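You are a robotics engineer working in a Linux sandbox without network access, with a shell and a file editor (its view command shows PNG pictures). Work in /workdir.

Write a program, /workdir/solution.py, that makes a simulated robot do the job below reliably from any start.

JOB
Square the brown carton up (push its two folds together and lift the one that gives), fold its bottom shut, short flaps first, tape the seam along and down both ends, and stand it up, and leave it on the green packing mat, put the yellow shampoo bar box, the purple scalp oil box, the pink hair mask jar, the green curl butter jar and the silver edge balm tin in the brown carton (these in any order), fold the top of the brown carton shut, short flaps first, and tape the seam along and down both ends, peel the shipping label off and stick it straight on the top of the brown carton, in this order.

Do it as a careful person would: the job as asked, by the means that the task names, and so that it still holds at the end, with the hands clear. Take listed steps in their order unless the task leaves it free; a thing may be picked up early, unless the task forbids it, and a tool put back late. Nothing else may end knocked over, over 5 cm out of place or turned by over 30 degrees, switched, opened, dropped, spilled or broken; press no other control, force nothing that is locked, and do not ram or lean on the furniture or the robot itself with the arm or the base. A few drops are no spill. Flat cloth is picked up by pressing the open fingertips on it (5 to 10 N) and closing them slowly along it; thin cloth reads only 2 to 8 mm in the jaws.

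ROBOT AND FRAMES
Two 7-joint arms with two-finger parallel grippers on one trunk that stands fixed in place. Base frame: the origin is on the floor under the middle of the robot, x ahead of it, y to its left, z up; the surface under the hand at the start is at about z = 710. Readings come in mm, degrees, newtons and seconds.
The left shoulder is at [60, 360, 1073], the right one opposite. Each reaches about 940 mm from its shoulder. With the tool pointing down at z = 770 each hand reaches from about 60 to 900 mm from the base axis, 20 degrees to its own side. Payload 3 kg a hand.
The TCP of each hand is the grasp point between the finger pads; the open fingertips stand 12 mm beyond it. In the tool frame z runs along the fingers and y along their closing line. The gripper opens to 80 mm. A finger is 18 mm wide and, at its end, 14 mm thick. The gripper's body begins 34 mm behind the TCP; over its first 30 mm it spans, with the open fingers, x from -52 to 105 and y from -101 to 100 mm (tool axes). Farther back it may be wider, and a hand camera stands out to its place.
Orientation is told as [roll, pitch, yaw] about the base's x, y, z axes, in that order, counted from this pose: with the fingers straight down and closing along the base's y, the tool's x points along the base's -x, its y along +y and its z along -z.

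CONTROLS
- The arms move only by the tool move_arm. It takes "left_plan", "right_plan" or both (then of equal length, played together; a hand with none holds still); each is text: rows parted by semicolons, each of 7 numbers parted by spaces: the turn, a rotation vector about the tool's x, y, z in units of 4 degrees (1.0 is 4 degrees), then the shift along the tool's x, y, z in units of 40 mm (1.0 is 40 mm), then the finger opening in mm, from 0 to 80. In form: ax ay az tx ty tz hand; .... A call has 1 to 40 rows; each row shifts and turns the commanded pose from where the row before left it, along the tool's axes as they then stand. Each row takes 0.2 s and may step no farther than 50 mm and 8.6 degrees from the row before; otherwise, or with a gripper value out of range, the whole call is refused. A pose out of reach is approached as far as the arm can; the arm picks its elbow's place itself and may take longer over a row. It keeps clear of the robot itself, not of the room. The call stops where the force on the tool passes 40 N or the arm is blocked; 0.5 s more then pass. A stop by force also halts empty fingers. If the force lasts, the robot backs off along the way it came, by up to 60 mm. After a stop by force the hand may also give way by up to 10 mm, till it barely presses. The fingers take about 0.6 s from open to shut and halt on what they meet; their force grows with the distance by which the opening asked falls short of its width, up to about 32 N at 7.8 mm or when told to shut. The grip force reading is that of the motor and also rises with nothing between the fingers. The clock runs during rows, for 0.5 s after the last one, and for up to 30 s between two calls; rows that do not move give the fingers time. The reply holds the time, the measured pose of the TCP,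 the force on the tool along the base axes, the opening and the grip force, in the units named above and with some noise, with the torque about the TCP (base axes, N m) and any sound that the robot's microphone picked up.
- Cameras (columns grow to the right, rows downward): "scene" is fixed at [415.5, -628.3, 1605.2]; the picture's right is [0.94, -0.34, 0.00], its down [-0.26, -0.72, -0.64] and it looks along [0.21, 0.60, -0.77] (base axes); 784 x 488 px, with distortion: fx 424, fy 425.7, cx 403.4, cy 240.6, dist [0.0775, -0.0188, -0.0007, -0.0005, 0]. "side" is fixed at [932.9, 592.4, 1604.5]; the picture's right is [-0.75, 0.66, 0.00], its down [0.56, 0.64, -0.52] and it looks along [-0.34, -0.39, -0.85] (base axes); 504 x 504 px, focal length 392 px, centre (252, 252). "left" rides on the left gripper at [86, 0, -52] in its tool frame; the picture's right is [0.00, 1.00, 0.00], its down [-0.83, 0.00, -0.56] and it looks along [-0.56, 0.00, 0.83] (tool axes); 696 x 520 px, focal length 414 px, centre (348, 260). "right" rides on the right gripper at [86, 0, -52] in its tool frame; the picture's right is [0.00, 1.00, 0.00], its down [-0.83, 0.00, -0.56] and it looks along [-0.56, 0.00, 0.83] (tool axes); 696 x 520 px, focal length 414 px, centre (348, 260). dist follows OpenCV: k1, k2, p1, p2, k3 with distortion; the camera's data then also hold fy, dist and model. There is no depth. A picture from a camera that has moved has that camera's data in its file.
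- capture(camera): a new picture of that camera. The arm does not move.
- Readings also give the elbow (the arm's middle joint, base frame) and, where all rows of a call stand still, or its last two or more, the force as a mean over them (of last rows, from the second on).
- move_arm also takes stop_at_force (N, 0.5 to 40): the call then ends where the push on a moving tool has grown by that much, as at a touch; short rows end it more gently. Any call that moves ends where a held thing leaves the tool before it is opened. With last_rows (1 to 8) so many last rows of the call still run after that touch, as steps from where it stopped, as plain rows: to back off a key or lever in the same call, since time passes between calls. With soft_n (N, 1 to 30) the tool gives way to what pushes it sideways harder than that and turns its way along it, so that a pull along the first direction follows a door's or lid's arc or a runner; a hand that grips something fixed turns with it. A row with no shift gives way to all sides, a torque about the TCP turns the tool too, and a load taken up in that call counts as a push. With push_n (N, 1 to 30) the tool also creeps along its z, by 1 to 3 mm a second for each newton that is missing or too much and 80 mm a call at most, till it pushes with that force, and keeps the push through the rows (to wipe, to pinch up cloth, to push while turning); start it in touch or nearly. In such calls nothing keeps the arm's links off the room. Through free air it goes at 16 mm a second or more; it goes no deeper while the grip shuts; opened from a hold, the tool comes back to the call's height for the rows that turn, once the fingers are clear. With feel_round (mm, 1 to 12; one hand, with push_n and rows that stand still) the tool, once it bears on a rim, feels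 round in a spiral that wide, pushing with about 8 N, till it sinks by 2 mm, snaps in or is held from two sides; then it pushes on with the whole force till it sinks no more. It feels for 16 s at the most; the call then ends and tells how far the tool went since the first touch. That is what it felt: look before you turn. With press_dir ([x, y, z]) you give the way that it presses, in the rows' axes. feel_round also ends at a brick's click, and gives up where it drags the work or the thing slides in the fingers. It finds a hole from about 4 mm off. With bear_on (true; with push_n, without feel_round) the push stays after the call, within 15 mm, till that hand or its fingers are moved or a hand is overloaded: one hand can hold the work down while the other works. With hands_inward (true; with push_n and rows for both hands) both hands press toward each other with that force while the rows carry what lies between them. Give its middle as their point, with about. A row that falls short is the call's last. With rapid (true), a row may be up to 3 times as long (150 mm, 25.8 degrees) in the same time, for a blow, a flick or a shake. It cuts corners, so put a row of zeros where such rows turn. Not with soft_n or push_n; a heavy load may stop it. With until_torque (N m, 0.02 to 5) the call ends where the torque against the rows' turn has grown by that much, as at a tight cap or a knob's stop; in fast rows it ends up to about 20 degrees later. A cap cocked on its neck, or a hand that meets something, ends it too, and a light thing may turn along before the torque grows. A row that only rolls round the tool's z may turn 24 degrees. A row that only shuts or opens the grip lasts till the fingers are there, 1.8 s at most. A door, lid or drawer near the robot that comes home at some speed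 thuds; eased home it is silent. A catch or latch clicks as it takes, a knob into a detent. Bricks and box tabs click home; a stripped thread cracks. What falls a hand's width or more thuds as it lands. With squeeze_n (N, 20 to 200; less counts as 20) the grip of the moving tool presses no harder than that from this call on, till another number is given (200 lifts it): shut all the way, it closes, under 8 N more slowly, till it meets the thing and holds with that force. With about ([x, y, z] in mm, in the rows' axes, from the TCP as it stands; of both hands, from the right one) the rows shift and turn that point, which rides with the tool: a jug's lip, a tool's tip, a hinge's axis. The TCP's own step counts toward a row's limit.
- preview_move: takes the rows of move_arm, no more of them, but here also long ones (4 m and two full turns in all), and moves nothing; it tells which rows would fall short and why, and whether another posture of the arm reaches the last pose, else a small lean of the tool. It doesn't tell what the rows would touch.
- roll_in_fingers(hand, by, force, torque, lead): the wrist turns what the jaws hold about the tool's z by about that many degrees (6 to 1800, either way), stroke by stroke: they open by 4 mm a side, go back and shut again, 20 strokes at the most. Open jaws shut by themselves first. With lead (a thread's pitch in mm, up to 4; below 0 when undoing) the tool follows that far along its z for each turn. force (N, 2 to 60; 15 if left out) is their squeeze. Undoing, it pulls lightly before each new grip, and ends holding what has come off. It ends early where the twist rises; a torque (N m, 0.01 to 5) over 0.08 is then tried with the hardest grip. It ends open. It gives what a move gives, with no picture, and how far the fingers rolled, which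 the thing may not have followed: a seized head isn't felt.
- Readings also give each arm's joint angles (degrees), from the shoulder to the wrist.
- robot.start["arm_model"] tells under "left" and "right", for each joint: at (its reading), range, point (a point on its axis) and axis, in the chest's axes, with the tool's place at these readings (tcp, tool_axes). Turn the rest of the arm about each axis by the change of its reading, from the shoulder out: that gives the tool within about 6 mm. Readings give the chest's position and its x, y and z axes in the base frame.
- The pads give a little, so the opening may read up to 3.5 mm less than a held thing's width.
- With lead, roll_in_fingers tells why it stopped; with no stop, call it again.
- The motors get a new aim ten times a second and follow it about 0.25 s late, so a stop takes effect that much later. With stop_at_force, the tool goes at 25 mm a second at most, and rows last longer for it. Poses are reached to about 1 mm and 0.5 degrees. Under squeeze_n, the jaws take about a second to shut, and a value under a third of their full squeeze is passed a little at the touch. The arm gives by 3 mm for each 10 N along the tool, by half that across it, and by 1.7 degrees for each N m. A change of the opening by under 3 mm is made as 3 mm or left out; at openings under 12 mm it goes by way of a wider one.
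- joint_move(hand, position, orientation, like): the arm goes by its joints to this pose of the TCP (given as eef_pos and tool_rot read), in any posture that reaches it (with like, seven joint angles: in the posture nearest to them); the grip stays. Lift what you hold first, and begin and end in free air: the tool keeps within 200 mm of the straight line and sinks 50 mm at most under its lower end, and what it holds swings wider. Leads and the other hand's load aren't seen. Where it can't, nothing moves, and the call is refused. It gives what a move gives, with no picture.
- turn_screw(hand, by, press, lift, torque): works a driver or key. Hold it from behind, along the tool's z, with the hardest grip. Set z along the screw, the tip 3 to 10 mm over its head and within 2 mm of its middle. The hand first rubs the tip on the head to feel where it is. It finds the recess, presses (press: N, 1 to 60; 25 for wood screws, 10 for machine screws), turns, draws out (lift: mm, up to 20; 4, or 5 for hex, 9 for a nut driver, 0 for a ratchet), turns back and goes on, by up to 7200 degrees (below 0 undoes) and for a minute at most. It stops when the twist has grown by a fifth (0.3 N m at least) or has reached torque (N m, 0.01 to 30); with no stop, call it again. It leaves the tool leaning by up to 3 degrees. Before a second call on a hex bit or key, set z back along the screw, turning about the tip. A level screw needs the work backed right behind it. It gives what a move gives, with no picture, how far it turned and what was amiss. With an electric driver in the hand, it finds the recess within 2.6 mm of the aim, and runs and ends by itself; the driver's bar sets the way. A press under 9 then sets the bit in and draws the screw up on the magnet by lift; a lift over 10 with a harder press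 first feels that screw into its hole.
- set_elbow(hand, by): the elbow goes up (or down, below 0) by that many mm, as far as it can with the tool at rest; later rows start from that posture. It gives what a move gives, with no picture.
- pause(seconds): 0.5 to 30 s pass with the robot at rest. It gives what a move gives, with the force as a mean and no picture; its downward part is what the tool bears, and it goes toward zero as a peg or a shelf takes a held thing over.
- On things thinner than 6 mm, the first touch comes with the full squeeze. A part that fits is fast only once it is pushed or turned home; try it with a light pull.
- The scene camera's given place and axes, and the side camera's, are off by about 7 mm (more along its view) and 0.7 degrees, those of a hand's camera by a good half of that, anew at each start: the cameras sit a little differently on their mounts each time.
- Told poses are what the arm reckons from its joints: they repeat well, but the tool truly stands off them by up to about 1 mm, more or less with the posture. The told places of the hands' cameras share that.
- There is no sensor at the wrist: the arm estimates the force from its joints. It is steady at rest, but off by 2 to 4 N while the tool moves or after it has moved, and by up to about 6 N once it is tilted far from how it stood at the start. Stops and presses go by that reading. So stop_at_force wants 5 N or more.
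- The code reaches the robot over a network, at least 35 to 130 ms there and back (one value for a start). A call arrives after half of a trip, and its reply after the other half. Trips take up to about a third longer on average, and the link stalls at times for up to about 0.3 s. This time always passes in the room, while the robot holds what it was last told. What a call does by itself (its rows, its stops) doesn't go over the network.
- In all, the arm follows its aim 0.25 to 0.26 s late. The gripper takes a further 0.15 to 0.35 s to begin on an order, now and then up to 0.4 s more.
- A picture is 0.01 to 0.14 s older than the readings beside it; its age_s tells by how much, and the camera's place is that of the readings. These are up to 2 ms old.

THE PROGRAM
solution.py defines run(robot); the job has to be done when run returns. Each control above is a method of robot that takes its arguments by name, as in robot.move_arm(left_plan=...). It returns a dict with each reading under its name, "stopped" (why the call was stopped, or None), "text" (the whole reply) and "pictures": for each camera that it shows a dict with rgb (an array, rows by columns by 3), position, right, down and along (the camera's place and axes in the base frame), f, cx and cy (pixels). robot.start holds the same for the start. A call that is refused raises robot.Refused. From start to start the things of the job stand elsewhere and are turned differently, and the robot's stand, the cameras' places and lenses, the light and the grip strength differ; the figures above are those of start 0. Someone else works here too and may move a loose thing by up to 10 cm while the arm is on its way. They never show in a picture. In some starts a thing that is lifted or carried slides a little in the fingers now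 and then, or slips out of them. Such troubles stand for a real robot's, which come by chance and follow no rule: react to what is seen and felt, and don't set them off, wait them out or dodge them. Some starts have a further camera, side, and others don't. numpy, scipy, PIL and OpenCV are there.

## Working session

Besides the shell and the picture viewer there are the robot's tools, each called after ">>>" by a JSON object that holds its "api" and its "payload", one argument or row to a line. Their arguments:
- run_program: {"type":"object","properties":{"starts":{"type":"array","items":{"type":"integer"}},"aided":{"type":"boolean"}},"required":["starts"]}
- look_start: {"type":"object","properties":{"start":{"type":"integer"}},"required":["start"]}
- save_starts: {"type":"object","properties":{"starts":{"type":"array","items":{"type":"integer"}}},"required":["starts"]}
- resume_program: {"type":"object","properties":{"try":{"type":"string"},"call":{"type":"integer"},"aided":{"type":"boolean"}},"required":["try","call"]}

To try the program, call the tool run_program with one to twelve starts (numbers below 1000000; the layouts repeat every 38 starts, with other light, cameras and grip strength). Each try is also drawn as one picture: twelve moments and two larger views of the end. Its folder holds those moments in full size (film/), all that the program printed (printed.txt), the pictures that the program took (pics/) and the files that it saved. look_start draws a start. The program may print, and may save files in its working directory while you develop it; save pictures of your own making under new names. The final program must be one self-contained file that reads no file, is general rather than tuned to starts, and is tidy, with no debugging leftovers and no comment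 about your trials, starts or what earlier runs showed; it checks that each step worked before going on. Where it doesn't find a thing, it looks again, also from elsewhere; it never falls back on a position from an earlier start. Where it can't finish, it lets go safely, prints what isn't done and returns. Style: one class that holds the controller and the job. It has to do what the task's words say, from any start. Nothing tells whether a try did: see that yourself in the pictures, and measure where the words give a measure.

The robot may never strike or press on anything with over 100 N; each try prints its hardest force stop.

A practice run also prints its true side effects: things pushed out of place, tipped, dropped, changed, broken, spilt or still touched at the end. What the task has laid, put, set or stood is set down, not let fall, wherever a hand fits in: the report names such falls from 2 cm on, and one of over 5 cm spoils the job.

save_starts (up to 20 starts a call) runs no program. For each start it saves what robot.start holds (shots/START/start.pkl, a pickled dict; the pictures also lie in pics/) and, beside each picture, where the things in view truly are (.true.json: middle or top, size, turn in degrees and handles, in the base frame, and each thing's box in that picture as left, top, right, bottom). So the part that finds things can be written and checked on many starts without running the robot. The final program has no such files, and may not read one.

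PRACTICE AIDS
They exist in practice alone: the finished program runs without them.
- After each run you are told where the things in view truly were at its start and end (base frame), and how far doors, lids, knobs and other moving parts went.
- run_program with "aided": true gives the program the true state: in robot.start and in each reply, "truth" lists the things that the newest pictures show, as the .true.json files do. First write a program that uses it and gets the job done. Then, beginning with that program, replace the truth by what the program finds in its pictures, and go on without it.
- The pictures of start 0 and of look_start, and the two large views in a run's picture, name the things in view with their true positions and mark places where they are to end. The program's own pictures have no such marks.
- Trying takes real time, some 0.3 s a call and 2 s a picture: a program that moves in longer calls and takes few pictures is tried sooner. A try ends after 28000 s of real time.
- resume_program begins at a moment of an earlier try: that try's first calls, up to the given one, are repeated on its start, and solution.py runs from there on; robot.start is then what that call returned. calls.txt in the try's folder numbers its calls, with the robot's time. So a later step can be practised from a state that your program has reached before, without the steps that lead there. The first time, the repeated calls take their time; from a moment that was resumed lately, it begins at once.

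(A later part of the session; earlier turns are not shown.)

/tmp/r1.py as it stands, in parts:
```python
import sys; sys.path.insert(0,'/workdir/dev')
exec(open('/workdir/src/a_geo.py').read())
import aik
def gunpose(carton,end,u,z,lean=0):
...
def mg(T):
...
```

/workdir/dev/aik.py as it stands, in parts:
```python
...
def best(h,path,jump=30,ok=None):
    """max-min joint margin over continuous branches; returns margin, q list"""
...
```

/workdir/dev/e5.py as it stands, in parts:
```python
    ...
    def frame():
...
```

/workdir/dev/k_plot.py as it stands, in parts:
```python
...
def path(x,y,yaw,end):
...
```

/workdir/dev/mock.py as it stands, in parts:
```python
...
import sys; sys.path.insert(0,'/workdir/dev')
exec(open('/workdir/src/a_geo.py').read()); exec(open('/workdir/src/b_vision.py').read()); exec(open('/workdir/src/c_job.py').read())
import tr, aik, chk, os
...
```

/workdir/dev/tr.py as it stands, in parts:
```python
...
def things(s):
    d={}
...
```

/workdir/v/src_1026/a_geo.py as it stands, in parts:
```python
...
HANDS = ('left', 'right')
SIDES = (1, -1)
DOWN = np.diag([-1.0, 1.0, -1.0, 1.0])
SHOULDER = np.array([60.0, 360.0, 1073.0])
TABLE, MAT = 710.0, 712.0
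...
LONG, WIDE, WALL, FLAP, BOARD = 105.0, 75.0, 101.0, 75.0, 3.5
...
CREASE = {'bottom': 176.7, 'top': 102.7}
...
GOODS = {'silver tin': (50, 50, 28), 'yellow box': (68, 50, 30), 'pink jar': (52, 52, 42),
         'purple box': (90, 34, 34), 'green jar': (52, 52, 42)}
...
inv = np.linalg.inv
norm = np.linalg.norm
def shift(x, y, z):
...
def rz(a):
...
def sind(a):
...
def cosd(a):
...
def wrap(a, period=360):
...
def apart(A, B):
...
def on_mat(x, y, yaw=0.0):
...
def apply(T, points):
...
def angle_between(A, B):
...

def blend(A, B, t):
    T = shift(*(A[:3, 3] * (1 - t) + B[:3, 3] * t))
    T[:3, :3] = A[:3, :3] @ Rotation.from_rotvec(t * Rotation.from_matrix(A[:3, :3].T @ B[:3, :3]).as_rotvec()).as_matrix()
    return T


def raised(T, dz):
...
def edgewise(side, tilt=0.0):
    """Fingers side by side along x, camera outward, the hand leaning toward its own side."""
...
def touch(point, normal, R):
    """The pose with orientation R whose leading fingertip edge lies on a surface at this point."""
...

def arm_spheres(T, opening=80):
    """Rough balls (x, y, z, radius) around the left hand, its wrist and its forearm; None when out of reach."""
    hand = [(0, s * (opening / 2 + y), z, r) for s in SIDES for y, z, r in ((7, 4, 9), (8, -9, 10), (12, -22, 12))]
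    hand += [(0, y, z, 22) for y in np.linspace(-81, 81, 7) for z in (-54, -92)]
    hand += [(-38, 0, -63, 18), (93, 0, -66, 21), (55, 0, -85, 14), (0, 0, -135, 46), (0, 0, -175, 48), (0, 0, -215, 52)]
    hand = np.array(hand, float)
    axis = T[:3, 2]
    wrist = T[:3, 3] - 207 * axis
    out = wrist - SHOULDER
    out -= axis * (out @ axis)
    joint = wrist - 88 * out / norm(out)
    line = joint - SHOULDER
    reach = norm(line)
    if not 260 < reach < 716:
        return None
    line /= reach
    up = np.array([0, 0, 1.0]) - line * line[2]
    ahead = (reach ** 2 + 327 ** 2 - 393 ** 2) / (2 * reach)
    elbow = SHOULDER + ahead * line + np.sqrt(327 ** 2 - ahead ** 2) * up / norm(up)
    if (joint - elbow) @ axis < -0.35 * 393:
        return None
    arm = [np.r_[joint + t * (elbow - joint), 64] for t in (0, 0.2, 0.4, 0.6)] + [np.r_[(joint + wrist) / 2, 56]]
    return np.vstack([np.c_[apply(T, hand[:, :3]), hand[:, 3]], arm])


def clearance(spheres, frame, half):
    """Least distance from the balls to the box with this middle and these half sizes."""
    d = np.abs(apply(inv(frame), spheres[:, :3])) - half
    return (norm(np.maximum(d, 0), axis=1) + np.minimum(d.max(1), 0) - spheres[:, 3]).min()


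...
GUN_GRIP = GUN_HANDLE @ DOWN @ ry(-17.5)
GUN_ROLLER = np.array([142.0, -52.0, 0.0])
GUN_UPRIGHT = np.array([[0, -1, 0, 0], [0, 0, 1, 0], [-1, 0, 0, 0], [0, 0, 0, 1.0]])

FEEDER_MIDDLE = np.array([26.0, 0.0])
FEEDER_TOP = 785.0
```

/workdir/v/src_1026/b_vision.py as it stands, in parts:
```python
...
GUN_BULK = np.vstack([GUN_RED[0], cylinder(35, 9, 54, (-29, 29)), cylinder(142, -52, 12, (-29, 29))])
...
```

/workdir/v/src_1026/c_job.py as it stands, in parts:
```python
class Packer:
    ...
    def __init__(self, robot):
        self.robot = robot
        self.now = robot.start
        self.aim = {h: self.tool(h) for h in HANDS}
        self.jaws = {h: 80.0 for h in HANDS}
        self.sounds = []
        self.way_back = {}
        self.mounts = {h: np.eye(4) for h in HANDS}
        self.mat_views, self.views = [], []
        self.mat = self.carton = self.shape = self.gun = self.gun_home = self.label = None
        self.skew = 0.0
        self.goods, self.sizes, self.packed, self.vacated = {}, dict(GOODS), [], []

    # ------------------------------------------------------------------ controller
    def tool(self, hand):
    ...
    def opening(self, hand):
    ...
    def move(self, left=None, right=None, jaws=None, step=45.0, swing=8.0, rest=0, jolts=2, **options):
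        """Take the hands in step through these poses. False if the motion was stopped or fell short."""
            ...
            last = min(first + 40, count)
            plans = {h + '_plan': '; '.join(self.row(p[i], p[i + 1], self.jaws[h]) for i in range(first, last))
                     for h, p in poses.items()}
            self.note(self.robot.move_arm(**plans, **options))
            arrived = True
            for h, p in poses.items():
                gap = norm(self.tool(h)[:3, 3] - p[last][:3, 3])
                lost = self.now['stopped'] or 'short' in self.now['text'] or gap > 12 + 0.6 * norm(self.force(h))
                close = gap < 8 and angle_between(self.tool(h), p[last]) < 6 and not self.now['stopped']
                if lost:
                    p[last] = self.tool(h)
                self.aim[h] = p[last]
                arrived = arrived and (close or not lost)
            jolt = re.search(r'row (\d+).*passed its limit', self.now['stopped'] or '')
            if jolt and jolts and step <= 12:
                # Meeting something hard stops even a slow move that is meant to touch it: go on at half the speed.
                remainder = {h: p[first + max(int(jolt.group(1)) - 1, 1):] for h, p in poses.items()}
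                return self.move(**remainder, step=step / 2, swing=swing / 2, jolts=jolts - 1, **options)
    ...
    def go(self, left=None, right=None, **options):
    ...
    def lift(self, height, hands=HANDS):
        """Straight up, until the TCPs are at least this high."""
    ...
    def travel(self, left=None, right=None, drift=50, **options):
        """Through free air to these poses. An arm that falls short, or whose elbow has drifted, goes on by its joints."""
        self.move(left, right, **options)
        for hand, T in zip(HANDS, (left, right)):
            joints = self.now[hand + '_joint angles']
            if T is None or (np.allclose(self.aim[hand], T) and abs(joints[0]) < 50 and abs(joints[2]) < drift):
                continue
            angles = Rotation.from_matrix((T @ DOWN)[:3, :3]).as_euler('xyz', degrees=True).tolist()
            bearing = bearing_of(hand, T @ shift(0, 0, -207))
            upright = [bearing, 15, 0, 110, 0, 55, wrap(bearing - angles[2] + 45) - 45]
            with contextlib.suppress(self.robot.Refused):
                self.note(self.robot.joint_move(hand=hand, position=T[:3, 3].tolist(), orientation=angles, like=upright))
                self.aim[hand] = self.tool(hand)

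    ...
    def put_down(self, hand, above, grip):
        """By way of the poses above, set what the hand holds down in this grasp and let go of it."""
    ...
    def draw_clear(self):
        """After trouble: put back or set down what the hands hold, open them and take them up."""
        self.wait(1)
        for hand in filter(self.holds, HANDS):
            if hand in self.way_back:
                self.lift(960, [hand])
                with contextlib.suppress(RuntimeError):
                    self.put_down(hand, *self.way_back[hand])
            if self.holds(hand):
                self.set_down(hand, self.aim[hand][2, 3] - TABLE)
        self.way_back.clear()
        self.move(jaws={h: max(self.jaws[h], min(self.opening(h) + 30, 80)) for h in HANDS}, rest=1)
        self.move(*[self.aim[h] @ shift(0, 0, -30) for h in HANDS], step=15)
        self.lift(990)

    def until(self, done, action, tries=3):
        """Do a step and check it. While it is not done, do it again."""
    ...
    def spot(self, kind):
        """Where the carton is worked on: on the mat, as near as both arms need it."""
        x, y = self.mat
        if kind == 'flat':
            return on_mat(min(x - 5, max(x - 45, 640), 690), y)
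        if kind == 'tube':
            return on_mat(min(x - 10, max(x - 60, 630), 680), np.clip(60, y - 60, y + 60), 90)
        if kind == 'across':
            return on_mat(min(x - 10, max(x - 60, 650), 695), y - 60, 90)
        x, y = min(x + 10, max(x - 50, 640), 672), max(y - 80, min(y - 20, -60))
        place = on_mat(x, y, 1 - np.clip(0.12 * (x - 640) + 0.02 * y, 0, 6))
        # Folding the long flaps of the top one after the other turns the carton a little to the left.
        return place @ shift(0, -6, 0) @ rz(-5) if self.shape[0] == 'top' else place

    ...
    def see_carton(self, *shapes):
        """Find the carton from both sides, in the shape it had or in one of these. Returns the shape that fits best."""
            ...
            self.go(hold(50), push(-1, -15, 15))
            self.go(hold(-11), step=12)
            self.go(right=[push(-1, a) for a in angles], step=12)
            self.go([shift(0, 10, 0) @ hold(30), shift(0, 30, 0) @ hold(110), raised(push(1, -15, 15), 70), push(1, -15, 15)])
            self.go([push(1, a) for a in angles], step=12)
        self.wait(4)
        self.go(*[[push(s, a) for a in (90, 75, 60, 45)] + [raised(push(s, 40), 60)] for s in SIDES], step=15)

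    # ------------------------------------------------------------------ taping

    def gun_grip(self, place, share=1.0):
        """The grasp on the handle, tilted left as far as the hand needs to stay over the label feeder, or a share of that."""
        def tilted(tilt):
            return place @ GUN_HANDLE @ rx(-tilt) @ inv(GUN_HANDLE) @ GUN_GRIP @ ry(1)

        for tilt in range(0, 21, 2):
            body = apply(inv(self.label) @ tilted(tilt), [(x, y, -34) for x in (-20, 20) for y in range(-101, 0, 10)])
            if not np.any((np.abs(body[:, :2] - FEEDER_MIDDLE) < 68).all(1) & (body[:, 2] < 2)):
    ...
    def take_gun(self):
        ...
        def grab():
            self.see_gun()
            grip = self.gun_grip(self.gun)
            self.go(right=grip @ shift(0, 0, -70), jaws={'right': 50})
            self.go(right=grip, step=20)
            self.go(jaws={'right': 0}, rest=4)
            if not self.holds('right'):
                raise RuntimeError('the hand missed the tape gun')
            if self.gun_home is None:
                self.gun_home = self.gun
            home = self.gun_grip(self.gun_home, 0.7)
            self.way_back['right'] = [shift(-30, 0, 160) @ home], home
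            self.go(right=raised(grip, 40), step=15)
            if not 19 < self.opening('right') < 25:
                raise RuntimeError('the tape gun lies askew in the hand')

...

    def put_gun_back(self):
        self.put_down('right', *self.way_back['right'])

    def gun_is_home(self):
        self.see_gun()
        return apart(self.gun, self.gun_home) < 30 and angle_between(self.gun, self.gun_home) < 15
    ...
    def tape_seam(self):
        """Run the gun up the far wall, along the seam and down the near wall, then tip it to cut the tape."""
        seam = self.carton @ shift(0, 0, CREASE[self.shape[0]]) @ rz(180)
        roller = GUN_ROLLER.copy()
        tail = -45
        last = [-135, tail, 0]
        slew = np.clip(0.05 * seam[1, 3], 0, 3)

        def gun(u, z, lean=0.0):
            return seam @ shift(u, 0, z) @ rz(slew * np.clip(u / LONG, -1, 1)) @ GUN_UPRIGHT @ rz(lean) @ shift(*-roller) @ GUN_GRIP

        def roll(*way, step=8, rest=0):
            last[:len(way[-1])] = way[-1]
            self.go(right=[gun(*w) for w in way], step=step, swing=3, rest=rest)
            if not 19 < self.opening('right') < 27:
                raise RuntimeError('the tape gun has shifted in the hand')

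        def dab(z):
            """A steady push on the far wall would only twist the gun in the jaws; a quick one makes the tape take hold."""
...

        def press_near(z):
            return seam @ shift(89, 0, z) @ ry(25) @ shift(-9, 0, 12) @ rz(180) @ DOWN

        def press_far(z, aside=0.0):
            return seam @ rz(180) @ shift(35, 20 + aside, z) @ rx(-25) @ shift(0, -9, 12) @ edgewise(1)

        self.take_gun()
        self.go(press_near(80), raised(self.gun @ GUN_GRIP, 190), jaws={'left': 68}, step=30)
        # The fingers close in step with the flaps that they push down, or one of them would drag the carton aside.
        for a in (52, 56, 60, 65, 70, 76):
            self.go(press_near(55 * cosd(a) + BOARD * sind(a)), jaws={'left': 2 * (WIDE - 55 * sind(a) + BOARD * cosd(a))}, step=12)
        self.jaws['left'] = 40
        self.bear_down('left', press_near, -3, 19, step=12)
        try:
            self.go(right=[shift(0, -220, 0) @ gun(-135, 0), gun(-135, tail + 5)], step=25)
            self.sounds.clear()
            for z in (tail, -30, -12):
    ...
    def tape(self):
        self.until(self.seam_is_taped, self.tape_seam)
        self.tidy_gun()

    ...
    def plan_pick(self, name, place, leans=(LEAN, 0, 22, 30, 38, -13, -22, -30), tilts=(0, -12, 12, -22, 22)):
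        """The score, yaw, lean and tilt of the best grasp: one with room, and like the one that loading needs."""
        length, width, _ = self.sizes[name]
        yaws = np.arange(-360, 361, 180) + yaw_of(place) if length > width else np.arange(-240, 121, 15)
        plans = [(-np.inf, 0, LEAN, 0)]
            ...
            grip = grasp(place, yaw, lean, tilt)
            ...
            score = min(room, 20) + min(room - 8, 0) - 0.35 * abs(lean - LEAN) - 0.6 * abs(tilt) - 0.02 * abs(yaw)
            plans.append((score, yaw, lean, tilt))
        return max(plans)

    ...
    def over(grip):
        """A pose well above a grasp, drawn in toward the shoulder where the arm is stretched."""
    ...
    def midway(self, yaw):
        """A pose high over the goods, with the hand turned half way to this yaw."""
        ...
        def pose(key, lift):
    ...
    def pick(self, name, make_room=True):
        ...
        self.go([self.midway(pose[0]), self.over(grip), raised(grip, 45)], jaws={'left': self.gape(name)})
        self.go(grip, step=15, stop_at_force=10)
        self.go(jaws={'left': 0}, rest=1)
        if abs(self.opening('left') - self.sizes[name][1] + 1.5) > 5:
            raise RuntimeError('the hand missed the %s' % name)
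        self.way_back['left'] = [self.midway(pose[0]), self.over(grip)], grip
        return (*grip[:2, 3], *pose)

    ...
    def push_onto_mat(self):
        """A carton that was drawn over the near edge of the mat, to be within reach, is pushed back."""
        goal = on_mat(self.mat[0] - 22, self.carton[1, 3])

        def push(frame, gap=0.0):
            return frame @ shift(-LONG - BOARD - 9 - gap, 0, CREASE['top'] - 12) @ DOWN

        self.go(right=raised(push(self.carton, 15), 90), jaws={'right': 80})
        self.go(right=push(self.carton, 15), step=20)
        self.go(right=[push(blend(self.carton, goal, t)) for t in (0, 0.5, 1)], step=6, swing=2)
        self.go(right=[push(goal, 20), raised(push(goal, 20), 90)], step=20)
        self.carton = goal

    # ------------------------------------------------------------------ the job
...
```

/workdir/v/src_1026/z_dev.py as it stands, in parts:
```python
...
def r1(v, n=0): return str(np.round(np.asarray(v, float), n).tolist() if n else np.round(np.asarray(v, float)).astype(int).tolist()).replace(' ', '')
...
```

View /tmp/m.png

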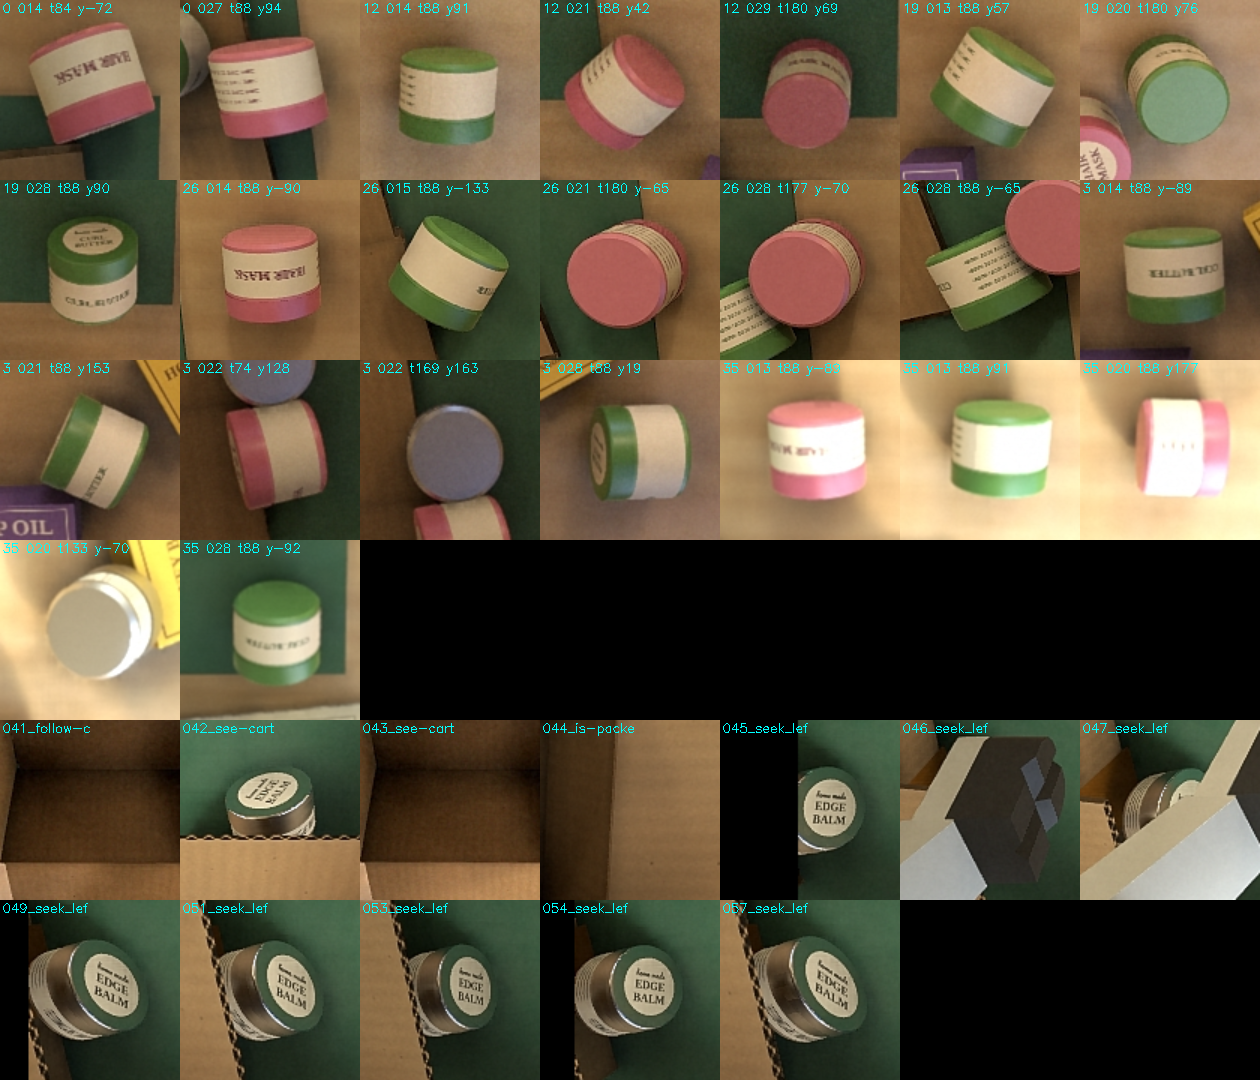

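```bash
cd /workdir && python - <<'E'
import re
def sub(path, pairs):
    s=open(path).read()
    for a,b in pairs:
        assert s.count(a)==1,(s.count(a),a)
        s=s.replace(a,b)
    open(path,'w').write(s)

sub('src/a_geo.py',[
('''def arm_spheres(T, opening=80):
    """Rough balls (x, y, z, radius) around the left hand, its wrist and its forearm; None when out of reach."""
    hand = [(0, s * (opening / 2 + y), z, r) for s in SIDES for y, z, r in ((7, 4, 9), (8, -9, 10), (12, -22, 12))]
    hand += [(0, y, z, 22) for y in np.linspace(-81, 81, 7) for z in (-54, -92)]
    hand += [(-38, 0, -63, 18), (93, 0, -66, 21), (55, 0, -85, 14), (0, 0, -135, 46), (0, 0, -175, 48), (0, 0, -215, 52)]
    hand = np.array(hand, float)
    axis = T[:3, 2]
''','''def balls_at(T, balls):
    """Balls are rows of x, y, z and radius."""
    balls = np.array(balls, float)
    return np.c_[apply(T, balls[:, :3]), balls[:, 3]]


def hand_balls(T, opening):
    balls = [(0, s * (opening / 2 + y), z, r) for s in SIDES for y, z, r in ((7, 4, 9), (8, -9, 10), (12, -22, 12))]
    balls += [(0, y, z, 22) for y in np.linspace(-81, 81, 7) for z in (-54, -92)]
    balls += [(-38, 0, -63, 18), (93, 0, -66, 21), (55, 0, -85, 14), (0, 0, -135, 46), (0, 0, -175, 48), (0, 0, -215, 52)]
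    return balls_at(T, balls)


def arm_balls(T, opening=80):
    """Rough balls around the left hand, its wrist and its forearm; None when out of reach."""
    axis = T[:3, 2]
'''),
('''    return np.vstack([np.c_[apply(T, hand[:, :3]), hand[:, 3]], arm])


def clearance(spheres, frame, half):
    """Least distance from the balls to the box with this middle and these half sizes."""
    d = np.abs(apply(inv(frame), spheres[:, :3])) - half
    return (norm(np.maximum(d, 0), axis=1) + np.minimum(d.max(1), 0) - spheres[:, 3]).min()
''','''    return np.vstack([hand_balls(T, opening), arm])


def clearance(balls, frame, half):
    """Least distance from the balls to the box with this middle and these half sizes."""
    d = np.abs(apply(inv(frame), balls[:, :3])) - half
    return (norm(np.maximum(d, 0), axis=1) + np.minimum(d.max(1), 0) - balls[:, 3]).min()
'''),
('''GUN_UPRIGHT = ''','''GUN_BALLS = ([(x, -17, 0, 18) for x in range(-138, -20, 28)] + [(142, -52, z, 13) for z in (-18, 0, 18)] + [(100, -20, 0, 32)]
             + [(35 + 28 * cosd(a), 9 + 28 * sind(a), 0, 34) for a in range(0, 360, 45)])
GUN_UPRIGHT = '''),
])
s=open('src/c_job.py').read().replace('arm_spheres','arm_balls'); open('src/c_job.py','w').write(s)
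sub('src/c_job.py',[
('''        for hand, T in zip(HANDS, (left, right)):
            joints = self.now[hand + '_joint angles']
            if T is None or (np.allclose(self.aim[hand], T) and abs(joints[0]) < 50 and abs(joints[2]) < drift):
                continue
''','''        for hand, side, T in zip(HANDS, SIDES, (left, right)):
            joints = self.now[hand + '_joint angles']
            if T is None or (is_near(self.aim[hand], T) and abs(joints[0]) < 50 and abs(joints[2]) < drift):
                continue
'''),
('''[bearing, 15, 0, 110, 0, 55, wrap(bearing - angles[2] + 45) - 45]''','''[-side * bearing, 15, 0, 110, 0, 55, wrap(side * (angles[2] - bearing) + 45) - 45]'''),
('''                close = gap < 8 and angle_between(self.tool(h), p[last]) < 6 and not self.now['stopped']
''','''                close = is_near(self.tool(h), p[last]) and not self.now['stopped']
'''),
('''                self.lift(960, [hand])
                with contextlib.suppress(RuntimeError):
                    self.put_down(hand, *self.way_back[hand])
''','''                above, grip = self.way_back[hand]
                self.lift(960, [hand])
                self.travel(**{hand: above[0]}, step=25, drift=100)
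                with contextlib.suppress(RuntimeError):
                    self.put_down(hand, above, grip)
'''),
('''        self.go(grip, step=15, stop_at_force=10)
        self.go(jaws={'left': 0}, rest=1)
        if abs(self.opening('left') - self.sizes[name][1] + 1.5) > 5:
            raise RuntimeError('the hand missed the %s' % name)
''','''        self.move(grip, step=15, stop_at_force=10)
        if is_near(self.aim['left'], grip):
            self.go(jaws={'left': 0}, rest=1)
        if abs(self.opening('left') - self.sizes[name][1] + 1.5) > 5:
            self.missed.append(grip)
            raise RuntimeError('the hand missed the %s' % name)
'''),
('''            plans.append((score, yaw, lean, tilt))
''','''            score -= 15 * sum(apart(grip, T) < 12 and angle_between(grip, T) < 25 for T in self.missed)
            plans.append((score, yaw, lean, tilt))
'''),
('''        self.goods, self.sizes, self.packed, self.vacated = {}, dict(GOODS), [], []
''','''        self.goods, self.sizes = {}, dict(GOODS)
        self.packed, self.vacated, self.missed = [], [], []
'''),
])
sub('src/a_geo.py',[('''def blend(A, B, t):''','''def is_near(A, B):
    return norm(A[:3, 3] - B[:3, 3]) < 8 and angle_between(A, B) < 6


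def blend(A, B, t):''')])
E
cat > /tmp/r2.py <<'E'
exec(open('/tmp/r1.py').read().split("for end in")[0])
for end in ('top',):
  for x,y,a in ((672,75,-4),(660,82,4),(650,82,4),(640,82,4),(640,82,8),(660,30,2),(660,30,5),(660,30,8),(640,-20,8),(660,70,0)):
    C=on_mat(x,y,a); T=gunpose(C,end,-135,-40); print(end,x,y,a,mg(T), round(norm(apply(T,[0,0,-207])-SHOULDER*[1,-1,1])))
E
python /tmp/r2.py; grep -n "q \[" -B1 runs/088_start153/log.txt | head -3 | cut -c1-50
```

```text
top 672 75 -4 (15, 42) 792
top 660 82 4 None 816
top 650 82 4 None 806
top 640 82 4 (14, 41) 797
top 640 82 8 None 813
top 660 30 2 (14, 41) 798
top 660 30 5 None 810
top 660 30 8 None 822
top 640 -20 8 (19, 46) 796
top 660 70 0 (13, 40) 796
335- 688 #344 tape_seam:1251     [582,70,830] F[-5
336:      q [55,30,-27,128,-29,6,68] [6,78,25,27,5
337- 689 #345 tape_seam:1280     [582,70,830] F[-6
```

```bash
cd /workdir && cat > dev/sub.py <<'E'
def sub(path, pairs):
    s=open('/workdir/src/'+path).read()
    for a,b in pairs:
        assert s.count(a)==1,(s.count(a),a)
        s=s.replace(a,b)
    open('/workdir/src/'+path,'w').write(s)
E
python - <<'E'
import sys; sys.path.insert(0,'dev')
from sub import sub
sub('a_geo.py',[('''FEEDER_TOP = 785.0
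''','''FEEDER_TOP = 785.0


def taping(seam, u, z, lean=0.0, roller=GUN_ROLLER):
    """The right hand with the gun's roller at u along the seam, which runs toward the robot, and z above it."""
    slew = np.clip(0.05 * seam[1, 3], 0, 3) * np.clip(u / LONG, -1, 1)
    return seam @ shift(u, 0, z) @ rz(slew) @ GUN_UPRIGHT @ rz(lean) @ shift(*-roller) @ GUN_GRIP
''')])
sub('c_job.py',[
('''        x, y = min(x + 10, max(x - 50, 640), 672), max''','''        x, y = min(x + 10, max(x - 50, 640), 665), max'''),
('''    # ------------------------------------------------------------------ taping
''','''    def shove(self, hand, contact, outward, goal):
        """Push the carton to this place with both fingertips on one wall. Contact and outward are in the carton's frame."""
        def push(frame, gap=0.0):
            return frame @ shift(*np.multiply(outward, gap)) @ contact

        self.go(**{hand: raised(push(self.carton, 20), 110)}, jaws={hand: 80})
        self.go(**{hand: push(self.carton, 15)}, step=20)
        self.go(**{hand: [push(blend(self.carton, goal, t)) for t in (0, 0.5, 1)]}, step=6, swing=2)
        self.go(**{hand: [push(goal, 20), raised(push(goal, 20), 110)]}, step=20)
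        self.carton = goal

    # ------------------------------------------------------------------ taping

    def seam(self):
        return self.carton @ shift(0, 0, CREASE[self.shape[0]]) @ rz(180)

    def bring_in_reach(self):
        """Turn the carton to the right if the right hand could not get the gun behind it."""
        def in_reach():
            return norm(apply(taping(self.seam(), -135, -40), [0, 0, -207]) - SHOULDER * [1, -1, 1]) < 798

        def turn_right():
            contact = touch([30, WIDE + BOARD, 88], [0, 1, 0], edgewise(1, 50))
            self.shove('left', contact, [0, 1, 0], self.carton @ shift(0, -6, 0) @ rz(-6))

        if not in_reach():
            self.until(lambda: self.see_carton() and in_reach(), turn_right)

    def gun_way(self, *grips):
        """From where it is through these grasps: the gun turns about its roller, and rises only to clear what is in its way."""
        def lowest(T):
            balls = np.vstack([balls_at(T @ inv(GUN_GRIP), GUN_BALLS), hand_balls(T, 22)])
            least = max(TABLE + 30 - (balls[:, 2] - balls[:, 3]).min(), 0)
            return next((z for z in least + np.arange(0, 250, 5) if all(clearance(balls + [0, 0, z, 0], *b) > 8 for b in boxes)), 250)

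        height = CREASE[self.shape[0]] + (BOARD if self.shape[2] == 90 else 50)
        boxes = [(self.carton, [LONG + BOARD, WIDE + BOARD, height]), (self.label @ shift(*FEEDER_MIDDLE, -40), [75, 62, 40])]
        at = inv(GUN_GRIP) @ shift(*GUN_ROLLER)
        keys = [self.aim['right'], *grips]
        way = [blend(a @ at, b @ at, t) @ inv(at) for a, b in zip(keys, keys[1:]) for t in np.linspace(0, 1, 9)[1:]]
        return [raised(T, z) for T, z in zip(way, ndimage.maximum_filter1d([lowest(T) for T in way], 3))]
'''),
('''            self.way_back['right'] = [shift(-30, 0, 160) @ home], home
''','''            self.way_back['right'] = [raised(home, 60)], home
'''),
('''        self.put_down('right', *self.way_back['right'])
''','''        above, home = self.way_back['right']
        self.go(right=self.gun_way(*above[:-1], raised(home, 25)), step=25)
        self.put_down('right', [raised(home, 50)], home)
'''),
('''        seam = self.carton @ shift(0, 0, CREASE[self.shape[0]]) @ rz(180)
        roller''','''        seam = self.seam()
        roller'''),
('''        slew = np.clip(0.05 * seam[1, 3], 0, 3)

        def gun(u, z, lean=0.0):
            return seam @ shift(u, 0, z) @ rz(slew * np.clip(u / LONG, -1, 1)) @ GUN_UPRIGHT @ rz(lean) @ shift(*-roller) @ GUN_GRIP
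''','''
        def gun(u, z, lean=0.0):
            return taping(seam, u, z, lean, roller)
'''),
('''        self.go(press_near(80), raised(self.gun @ GUN_GRIP, 190), jaws={'left': 68}, step=30)
''','''        self.go(press_near(80), jaws={'left': 68}, step=30)
'''),
('''        def push(frame, gap=0.0):
            return frame @ shift(-LONG - BOARD - 9 - gap, 0, CREASE['top'] - 12) @ DOWN

        self.go(right=raised(push(self.carton, 15), 90), jaws={'right': 80})
        self.go(right=push(self.carton, 15), step=20)
        self.go(right=[push(blend(self.carton, goal, t)) for t in (0, 0.5, 1)], step=6, swing=2)
        self.go(right=[push(goal, 20), raised(push(goal, 20), 90)], step=20)
        self.carton = goal
''','''        self.shove('right', shift(-LONG - BOARD - 9, 0, CREASE['top'] - 12) @ DOWN, [-1, 0, 0], goal)
'''),
('''self.carton[1, 3])

        self.shove('right\'''','''self.carton[1, 3])
        self.shove('right\''''),
('''        self.until(self.seam_is_taped, self.tape_seam)
''','''        self.until(self.seam_is_taped, lambda: (self.bring_in_reach(), self.tape_seam()))
'''),
])
E
grep -n "def tape_seam" -A 78 src/c_job.py | sed -n 28,80p
```

```text
637-
638-        def press_far(z, aside=0.0):
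639-            return seam @ rz(180) @ shift(35, 20 + aside, z) @ rx(-25) @ shift(0, -9, 12) @ edgewise(1)
640-
641-        self.take_gun()
642-        self.go(press_near(80), jaws={'left': 68}, step=30)
643-        # The fingers close in step with the flaps that they push down, or one of them would drag the carton aside.
644-        for a in (52, 56, 60, 65, 70, 76):
645-            self.go(press_near(55 * cosd(a) + BOARD * sind(a)), jaws={'left': 2 * (WIDE - 55 * sind(a) + BOARD * cosd(a))}, step=12)
646-        self.jaws['left'] = 40
647-        self.bear_down('left', press_near, -3, 19, step=12)
648-        try:
649-            self.go(right=[shift(0, -220, 0) @ gun(-135, 0), gun(-135, tail + 5)], step=25)
650-            self.sounds.clear()
651-            for z in (tail, -30, -12):
652-                dab(z)
653-            if 'rip' not in self.sounds:
654-                raise RuntimeError('the tape did not take hold')
655-            roll((-122, 28), (-96, 28), step=15, rest=2)
656-            free = self.force('right')[2]
657-            for _ in range(3):
658-                roll((-94, 10), step=4, rest=2)
659-                missing = 9 - (self.force('right')[2] - free)
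660-                roller[0] -= np.clip(missing / 2.2, -5, 5)
661-                if abs(missing) < 3:
662-                    break
663-            roll((-70, 8, 8), (0, 8, 8), step=6)
664-            self.go([press_near(40), shift(0, 200, 60) @ press_near(40), press_far(70, 170)], step=25)
665-            roll((92, 8, 10), (96, 9.5, 35), step=6)
666-            self.go(press_far(40), jaws={'left': 80}, step=30)
667-            self.bear_down('left', press_far, -3, 17)
668-            roll((104, 9.5, 44), (115, 8, 50), (124, 2, 62), (126, -6, 78))
669-            roll((114, -6, 78), (109, -38, 78), step=4)
670-            self.sounds.clear()
671-            for lean in (48, 44, 40, 36):
672-                roll((113, -40, lean))
673-                if 'snap' in self.sounds:
674-                    break
675-        finally:
676-            u, z, lean = last
677-            if abs(u) > LONG and z < 9:
678-                self.move(right=[gun(np.sign(u) * 135, z + 2, min(lean, 48)), gun(np.sign(u) * 145, z + 20, min(lean, 48))], step=8, swing=3)
679-            up = [raised(self.aim['left'], 63), shift(0, 200, 123) @ self.aim['left']]
680-            self.move(up, [raised(self.aim['right'], 50), shift(30, -190, 0) @ gun(np.clip(u * 1.2, -130, 130), 30, min(lean, 20))], step=25)
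681-        self.put_gun_back()
682-
683-    def seam_is_taped(self):
684-        """Look at the seam from before and from behind the carton: the tape has to run along it and down both ends."""
685-        end = self.shape[0]
686-        roof, shut = (end, 90, 52), (end, 90, 90)
687-        self.see_carton(shut, roof)
688-        top = self.carton @ shift(0, 0, CREASE[end])
```

```bash
cd /workdir && python - <<'E'
import sys; sys.path.insert(0,'dev')
from sub import sub
sub('c_job.py',[
('''                above, grip = self.way_back[hand]
                self.lift(960, [hand])
                self.travel(**{hand: above[0]}, step=25, drift=100)
                with contextlib.suppress(RuntimeError):
                    self.put_down(hand, above, grip)
''','''                with contextlib.suppress(RuntimeError):
                    self.way_back[hand]()
'''),
('''            home = self.gun_grip(self.gun_home, 0.7)
            self.way_back['right'] = [raised(home, 60)], home
''','''            self.way_back['right'] = self.put_gun_back
'''),
('''    def put_gun_back(self):
        above, home = self.way_back['right']
        self.go(right=self.gun_way(*above[:-1], raised(home, 25)), step=25)
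        self.put_down('right', [raised(home, 50)], home)
''','''    def put_gun_back(self, *via):
        home = self.gun_grip(self.gun_home, 0.7)
        self.go(right=self.gun_way(*via, raised(home, 25)), step=25)
        self.put_down('right', [raised(home, 45)], home)
'''),
('''        try:
            self.go(right=[shift(0, -220, 0) @ gun(-135, 0), gun(-135, tail + 5)], step=25)
''','''        self.go(right=self.gun_way(shift(0, -170, 0) @ gun(-138, TABLE - seam[2, 3]), gun(-135, tail + 5)), step=25)
        try:
'''),
('''            up = [raised(self.aim['left'], 63), shift(0, 200, 123) @ self.aim['left']]
            self.move(up, [raised(self.aim['right'], 50), shift(30, -190, 0) @ gun(np.clip(u * 1.2, -130, 130), 30, min(lean, 20))], step=25)
        self.put_gun_back()
''','''            self.move([raised(self.aim['left'], 63), shift(0, 200, 123) @ self.aim['left']], step=25)
        half_way = blend(gun(0, 0, 40) @ inv(GUN_GRIP), self.gun_home, W1[2])
        half_way[:3, 3] = apply(self.carton, [-W1[0], -W1[1], 0])
        self.put_gun_back(half_way @ shift(*-GUN_ROLLER) @ GUN_GRIP)
'''),
('''        self.way_back['left'] = [self.midway(pose[0]), self.over(grip)], grip
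''','''        self.way_back['left'] = lambda: (self.lift(960, ['left']), self.put_down('left', [self.midway(pose[0]), self.over(grip)], grip))
'''),
])
E
cat > /tmp/r3.py <<'E'
import sys; sys.path.insert(0,'/workdir/dev')
for f in ('a_geo','b_vision','c_job'): exec(open('/workdir/src/%s.py'%f).read())
import tr, aik
class P(Packer):
    def __init__(s,k,end):
        d=tr.things(k); s.mat=np.array(d['green packing mat']['top'][:2]); t=d['shipping label']; s.label=shift(*t['centre'][:2],785)@rz(t['yaw']+90)
        t=d.get('red tape gun',{'centre':[s.mat[0]-40,s.mat[1]-295],'yaw':0}); s.gun_home=shift(*t['centre'][:2],739)@rz(t['yaw']); s.shape=(end,90,52); s.carton=s.spot('along')
        if end=='top': s.carton=s.carton@shift(-10,10,0)@rz(6)
        s.aim={}
def ev(way):
    m,q=aik.best('right',way,35)
    G=[T@inv(GUN_GRIP) for T in way]
    return m,np.mean([g[2,3] for g in G])-739, max(apply(g,GUN_BULK)[:,2].min() for g in G)-710, np.mean([g[2,2]<0.5 for g in G])
if __name__=='__main__':
  ks=range(38)
  for end in ('bottom','top'):
    R=[]
    for k in ks:
        p=P(k,end); seam=p.seam(); p.aim['right']=raised(p.gun_grip(p.gun_home),40)
        R.append(ev(p.gun_way(shift(0,-170,0)@taping(seam,-138,TABLE-seam[2,3]),taping(seam,-135,-40))))
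    R=np.array(R); print(end,'out',np.sort(R[:,0])[:6].round(),R[:,1:].mean(0).round(2),R[:,2].max().round())
    for W1 in ((150,215,.6),(130,170,.4),(110,200,.5),(90,200,.4),(130,150,.2)):
        R=[]
        for k in ks:
            p=P(k,end); seam=p.seam(); p.aim['right']=taping(seam,145,-20,44)
            h=blend(taping(seam,0,0,40)@inv(GUN_GRIP),p.gun_home,W1[2]); h[:3,3]=apply(p.carton,[-W1[0],-W1[1],0])
            R.append(ev(p.gun_way(h@shift(*-GUN_ROLLER)@GUN_GRIP,raised(p.gun_grip(p.gun_home,.7),25))))
        R=np.array(R); print(end,W1,np.sort(R[:,0])[:6].round(),R[:,1:].mean(0).round(2),R[:,2].max().round())
E
time python /tmp/r3.py
```

```text
bottom out [23. 25. 28. 28. 30. 30.] [182.33 135.67   0.69] 172.0
bottom (150, 215, 0.6) [ 7.  9. 10. 12. 13. 14.] [118.77 123.94   0.25] 124.0
bottom (130, 170, 0.4) [6. 7. 7. 7. 7. 7.] [159.47 149.77   0.38] 170.0
bottom (110, 200, 0.5) [7. 7. 7. 7. 7. 7.] [162.21 205.25   0.31] 205.0
bottom (90, 200, 0.4) [10. 10. 10. 10. 11. 11.] [190.39 256.76   0.38] 257.0
bottom (130, 150, 0.2) [7. 7. 7. 7. 7. 7.] [220.33 199.89   0.56] 204.0
top out [22. 23. 28. 28. 29. 29.] [151.29  56.93   0.69] 92.0
top (150, 215, 0.6) [ 7.  9.  9. 12. 13. 14.] [106.21  59.18   0.25] 59.0
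top (130, 170, 0.4) [7. 7. 7. 7. 8. 8.] [127.44  74.26   0.38] 100.0
top (110, 200, 0.5) [ 7.  9. 10. 11. 11. 11.] [134.48 121.41   0.31] 125.0
top (90, 200, 0.4) [8. 8. 9. 9. 9. 9.] [157.29 170.52   0.38] 171.0
top (130, 150, 0.2) [6. 7. 7. 7. 7. 7.] [159.26 115.97   0.56] 120.0
real	0m8.789s
user	0m8.837s
sys	0m0.085s
```

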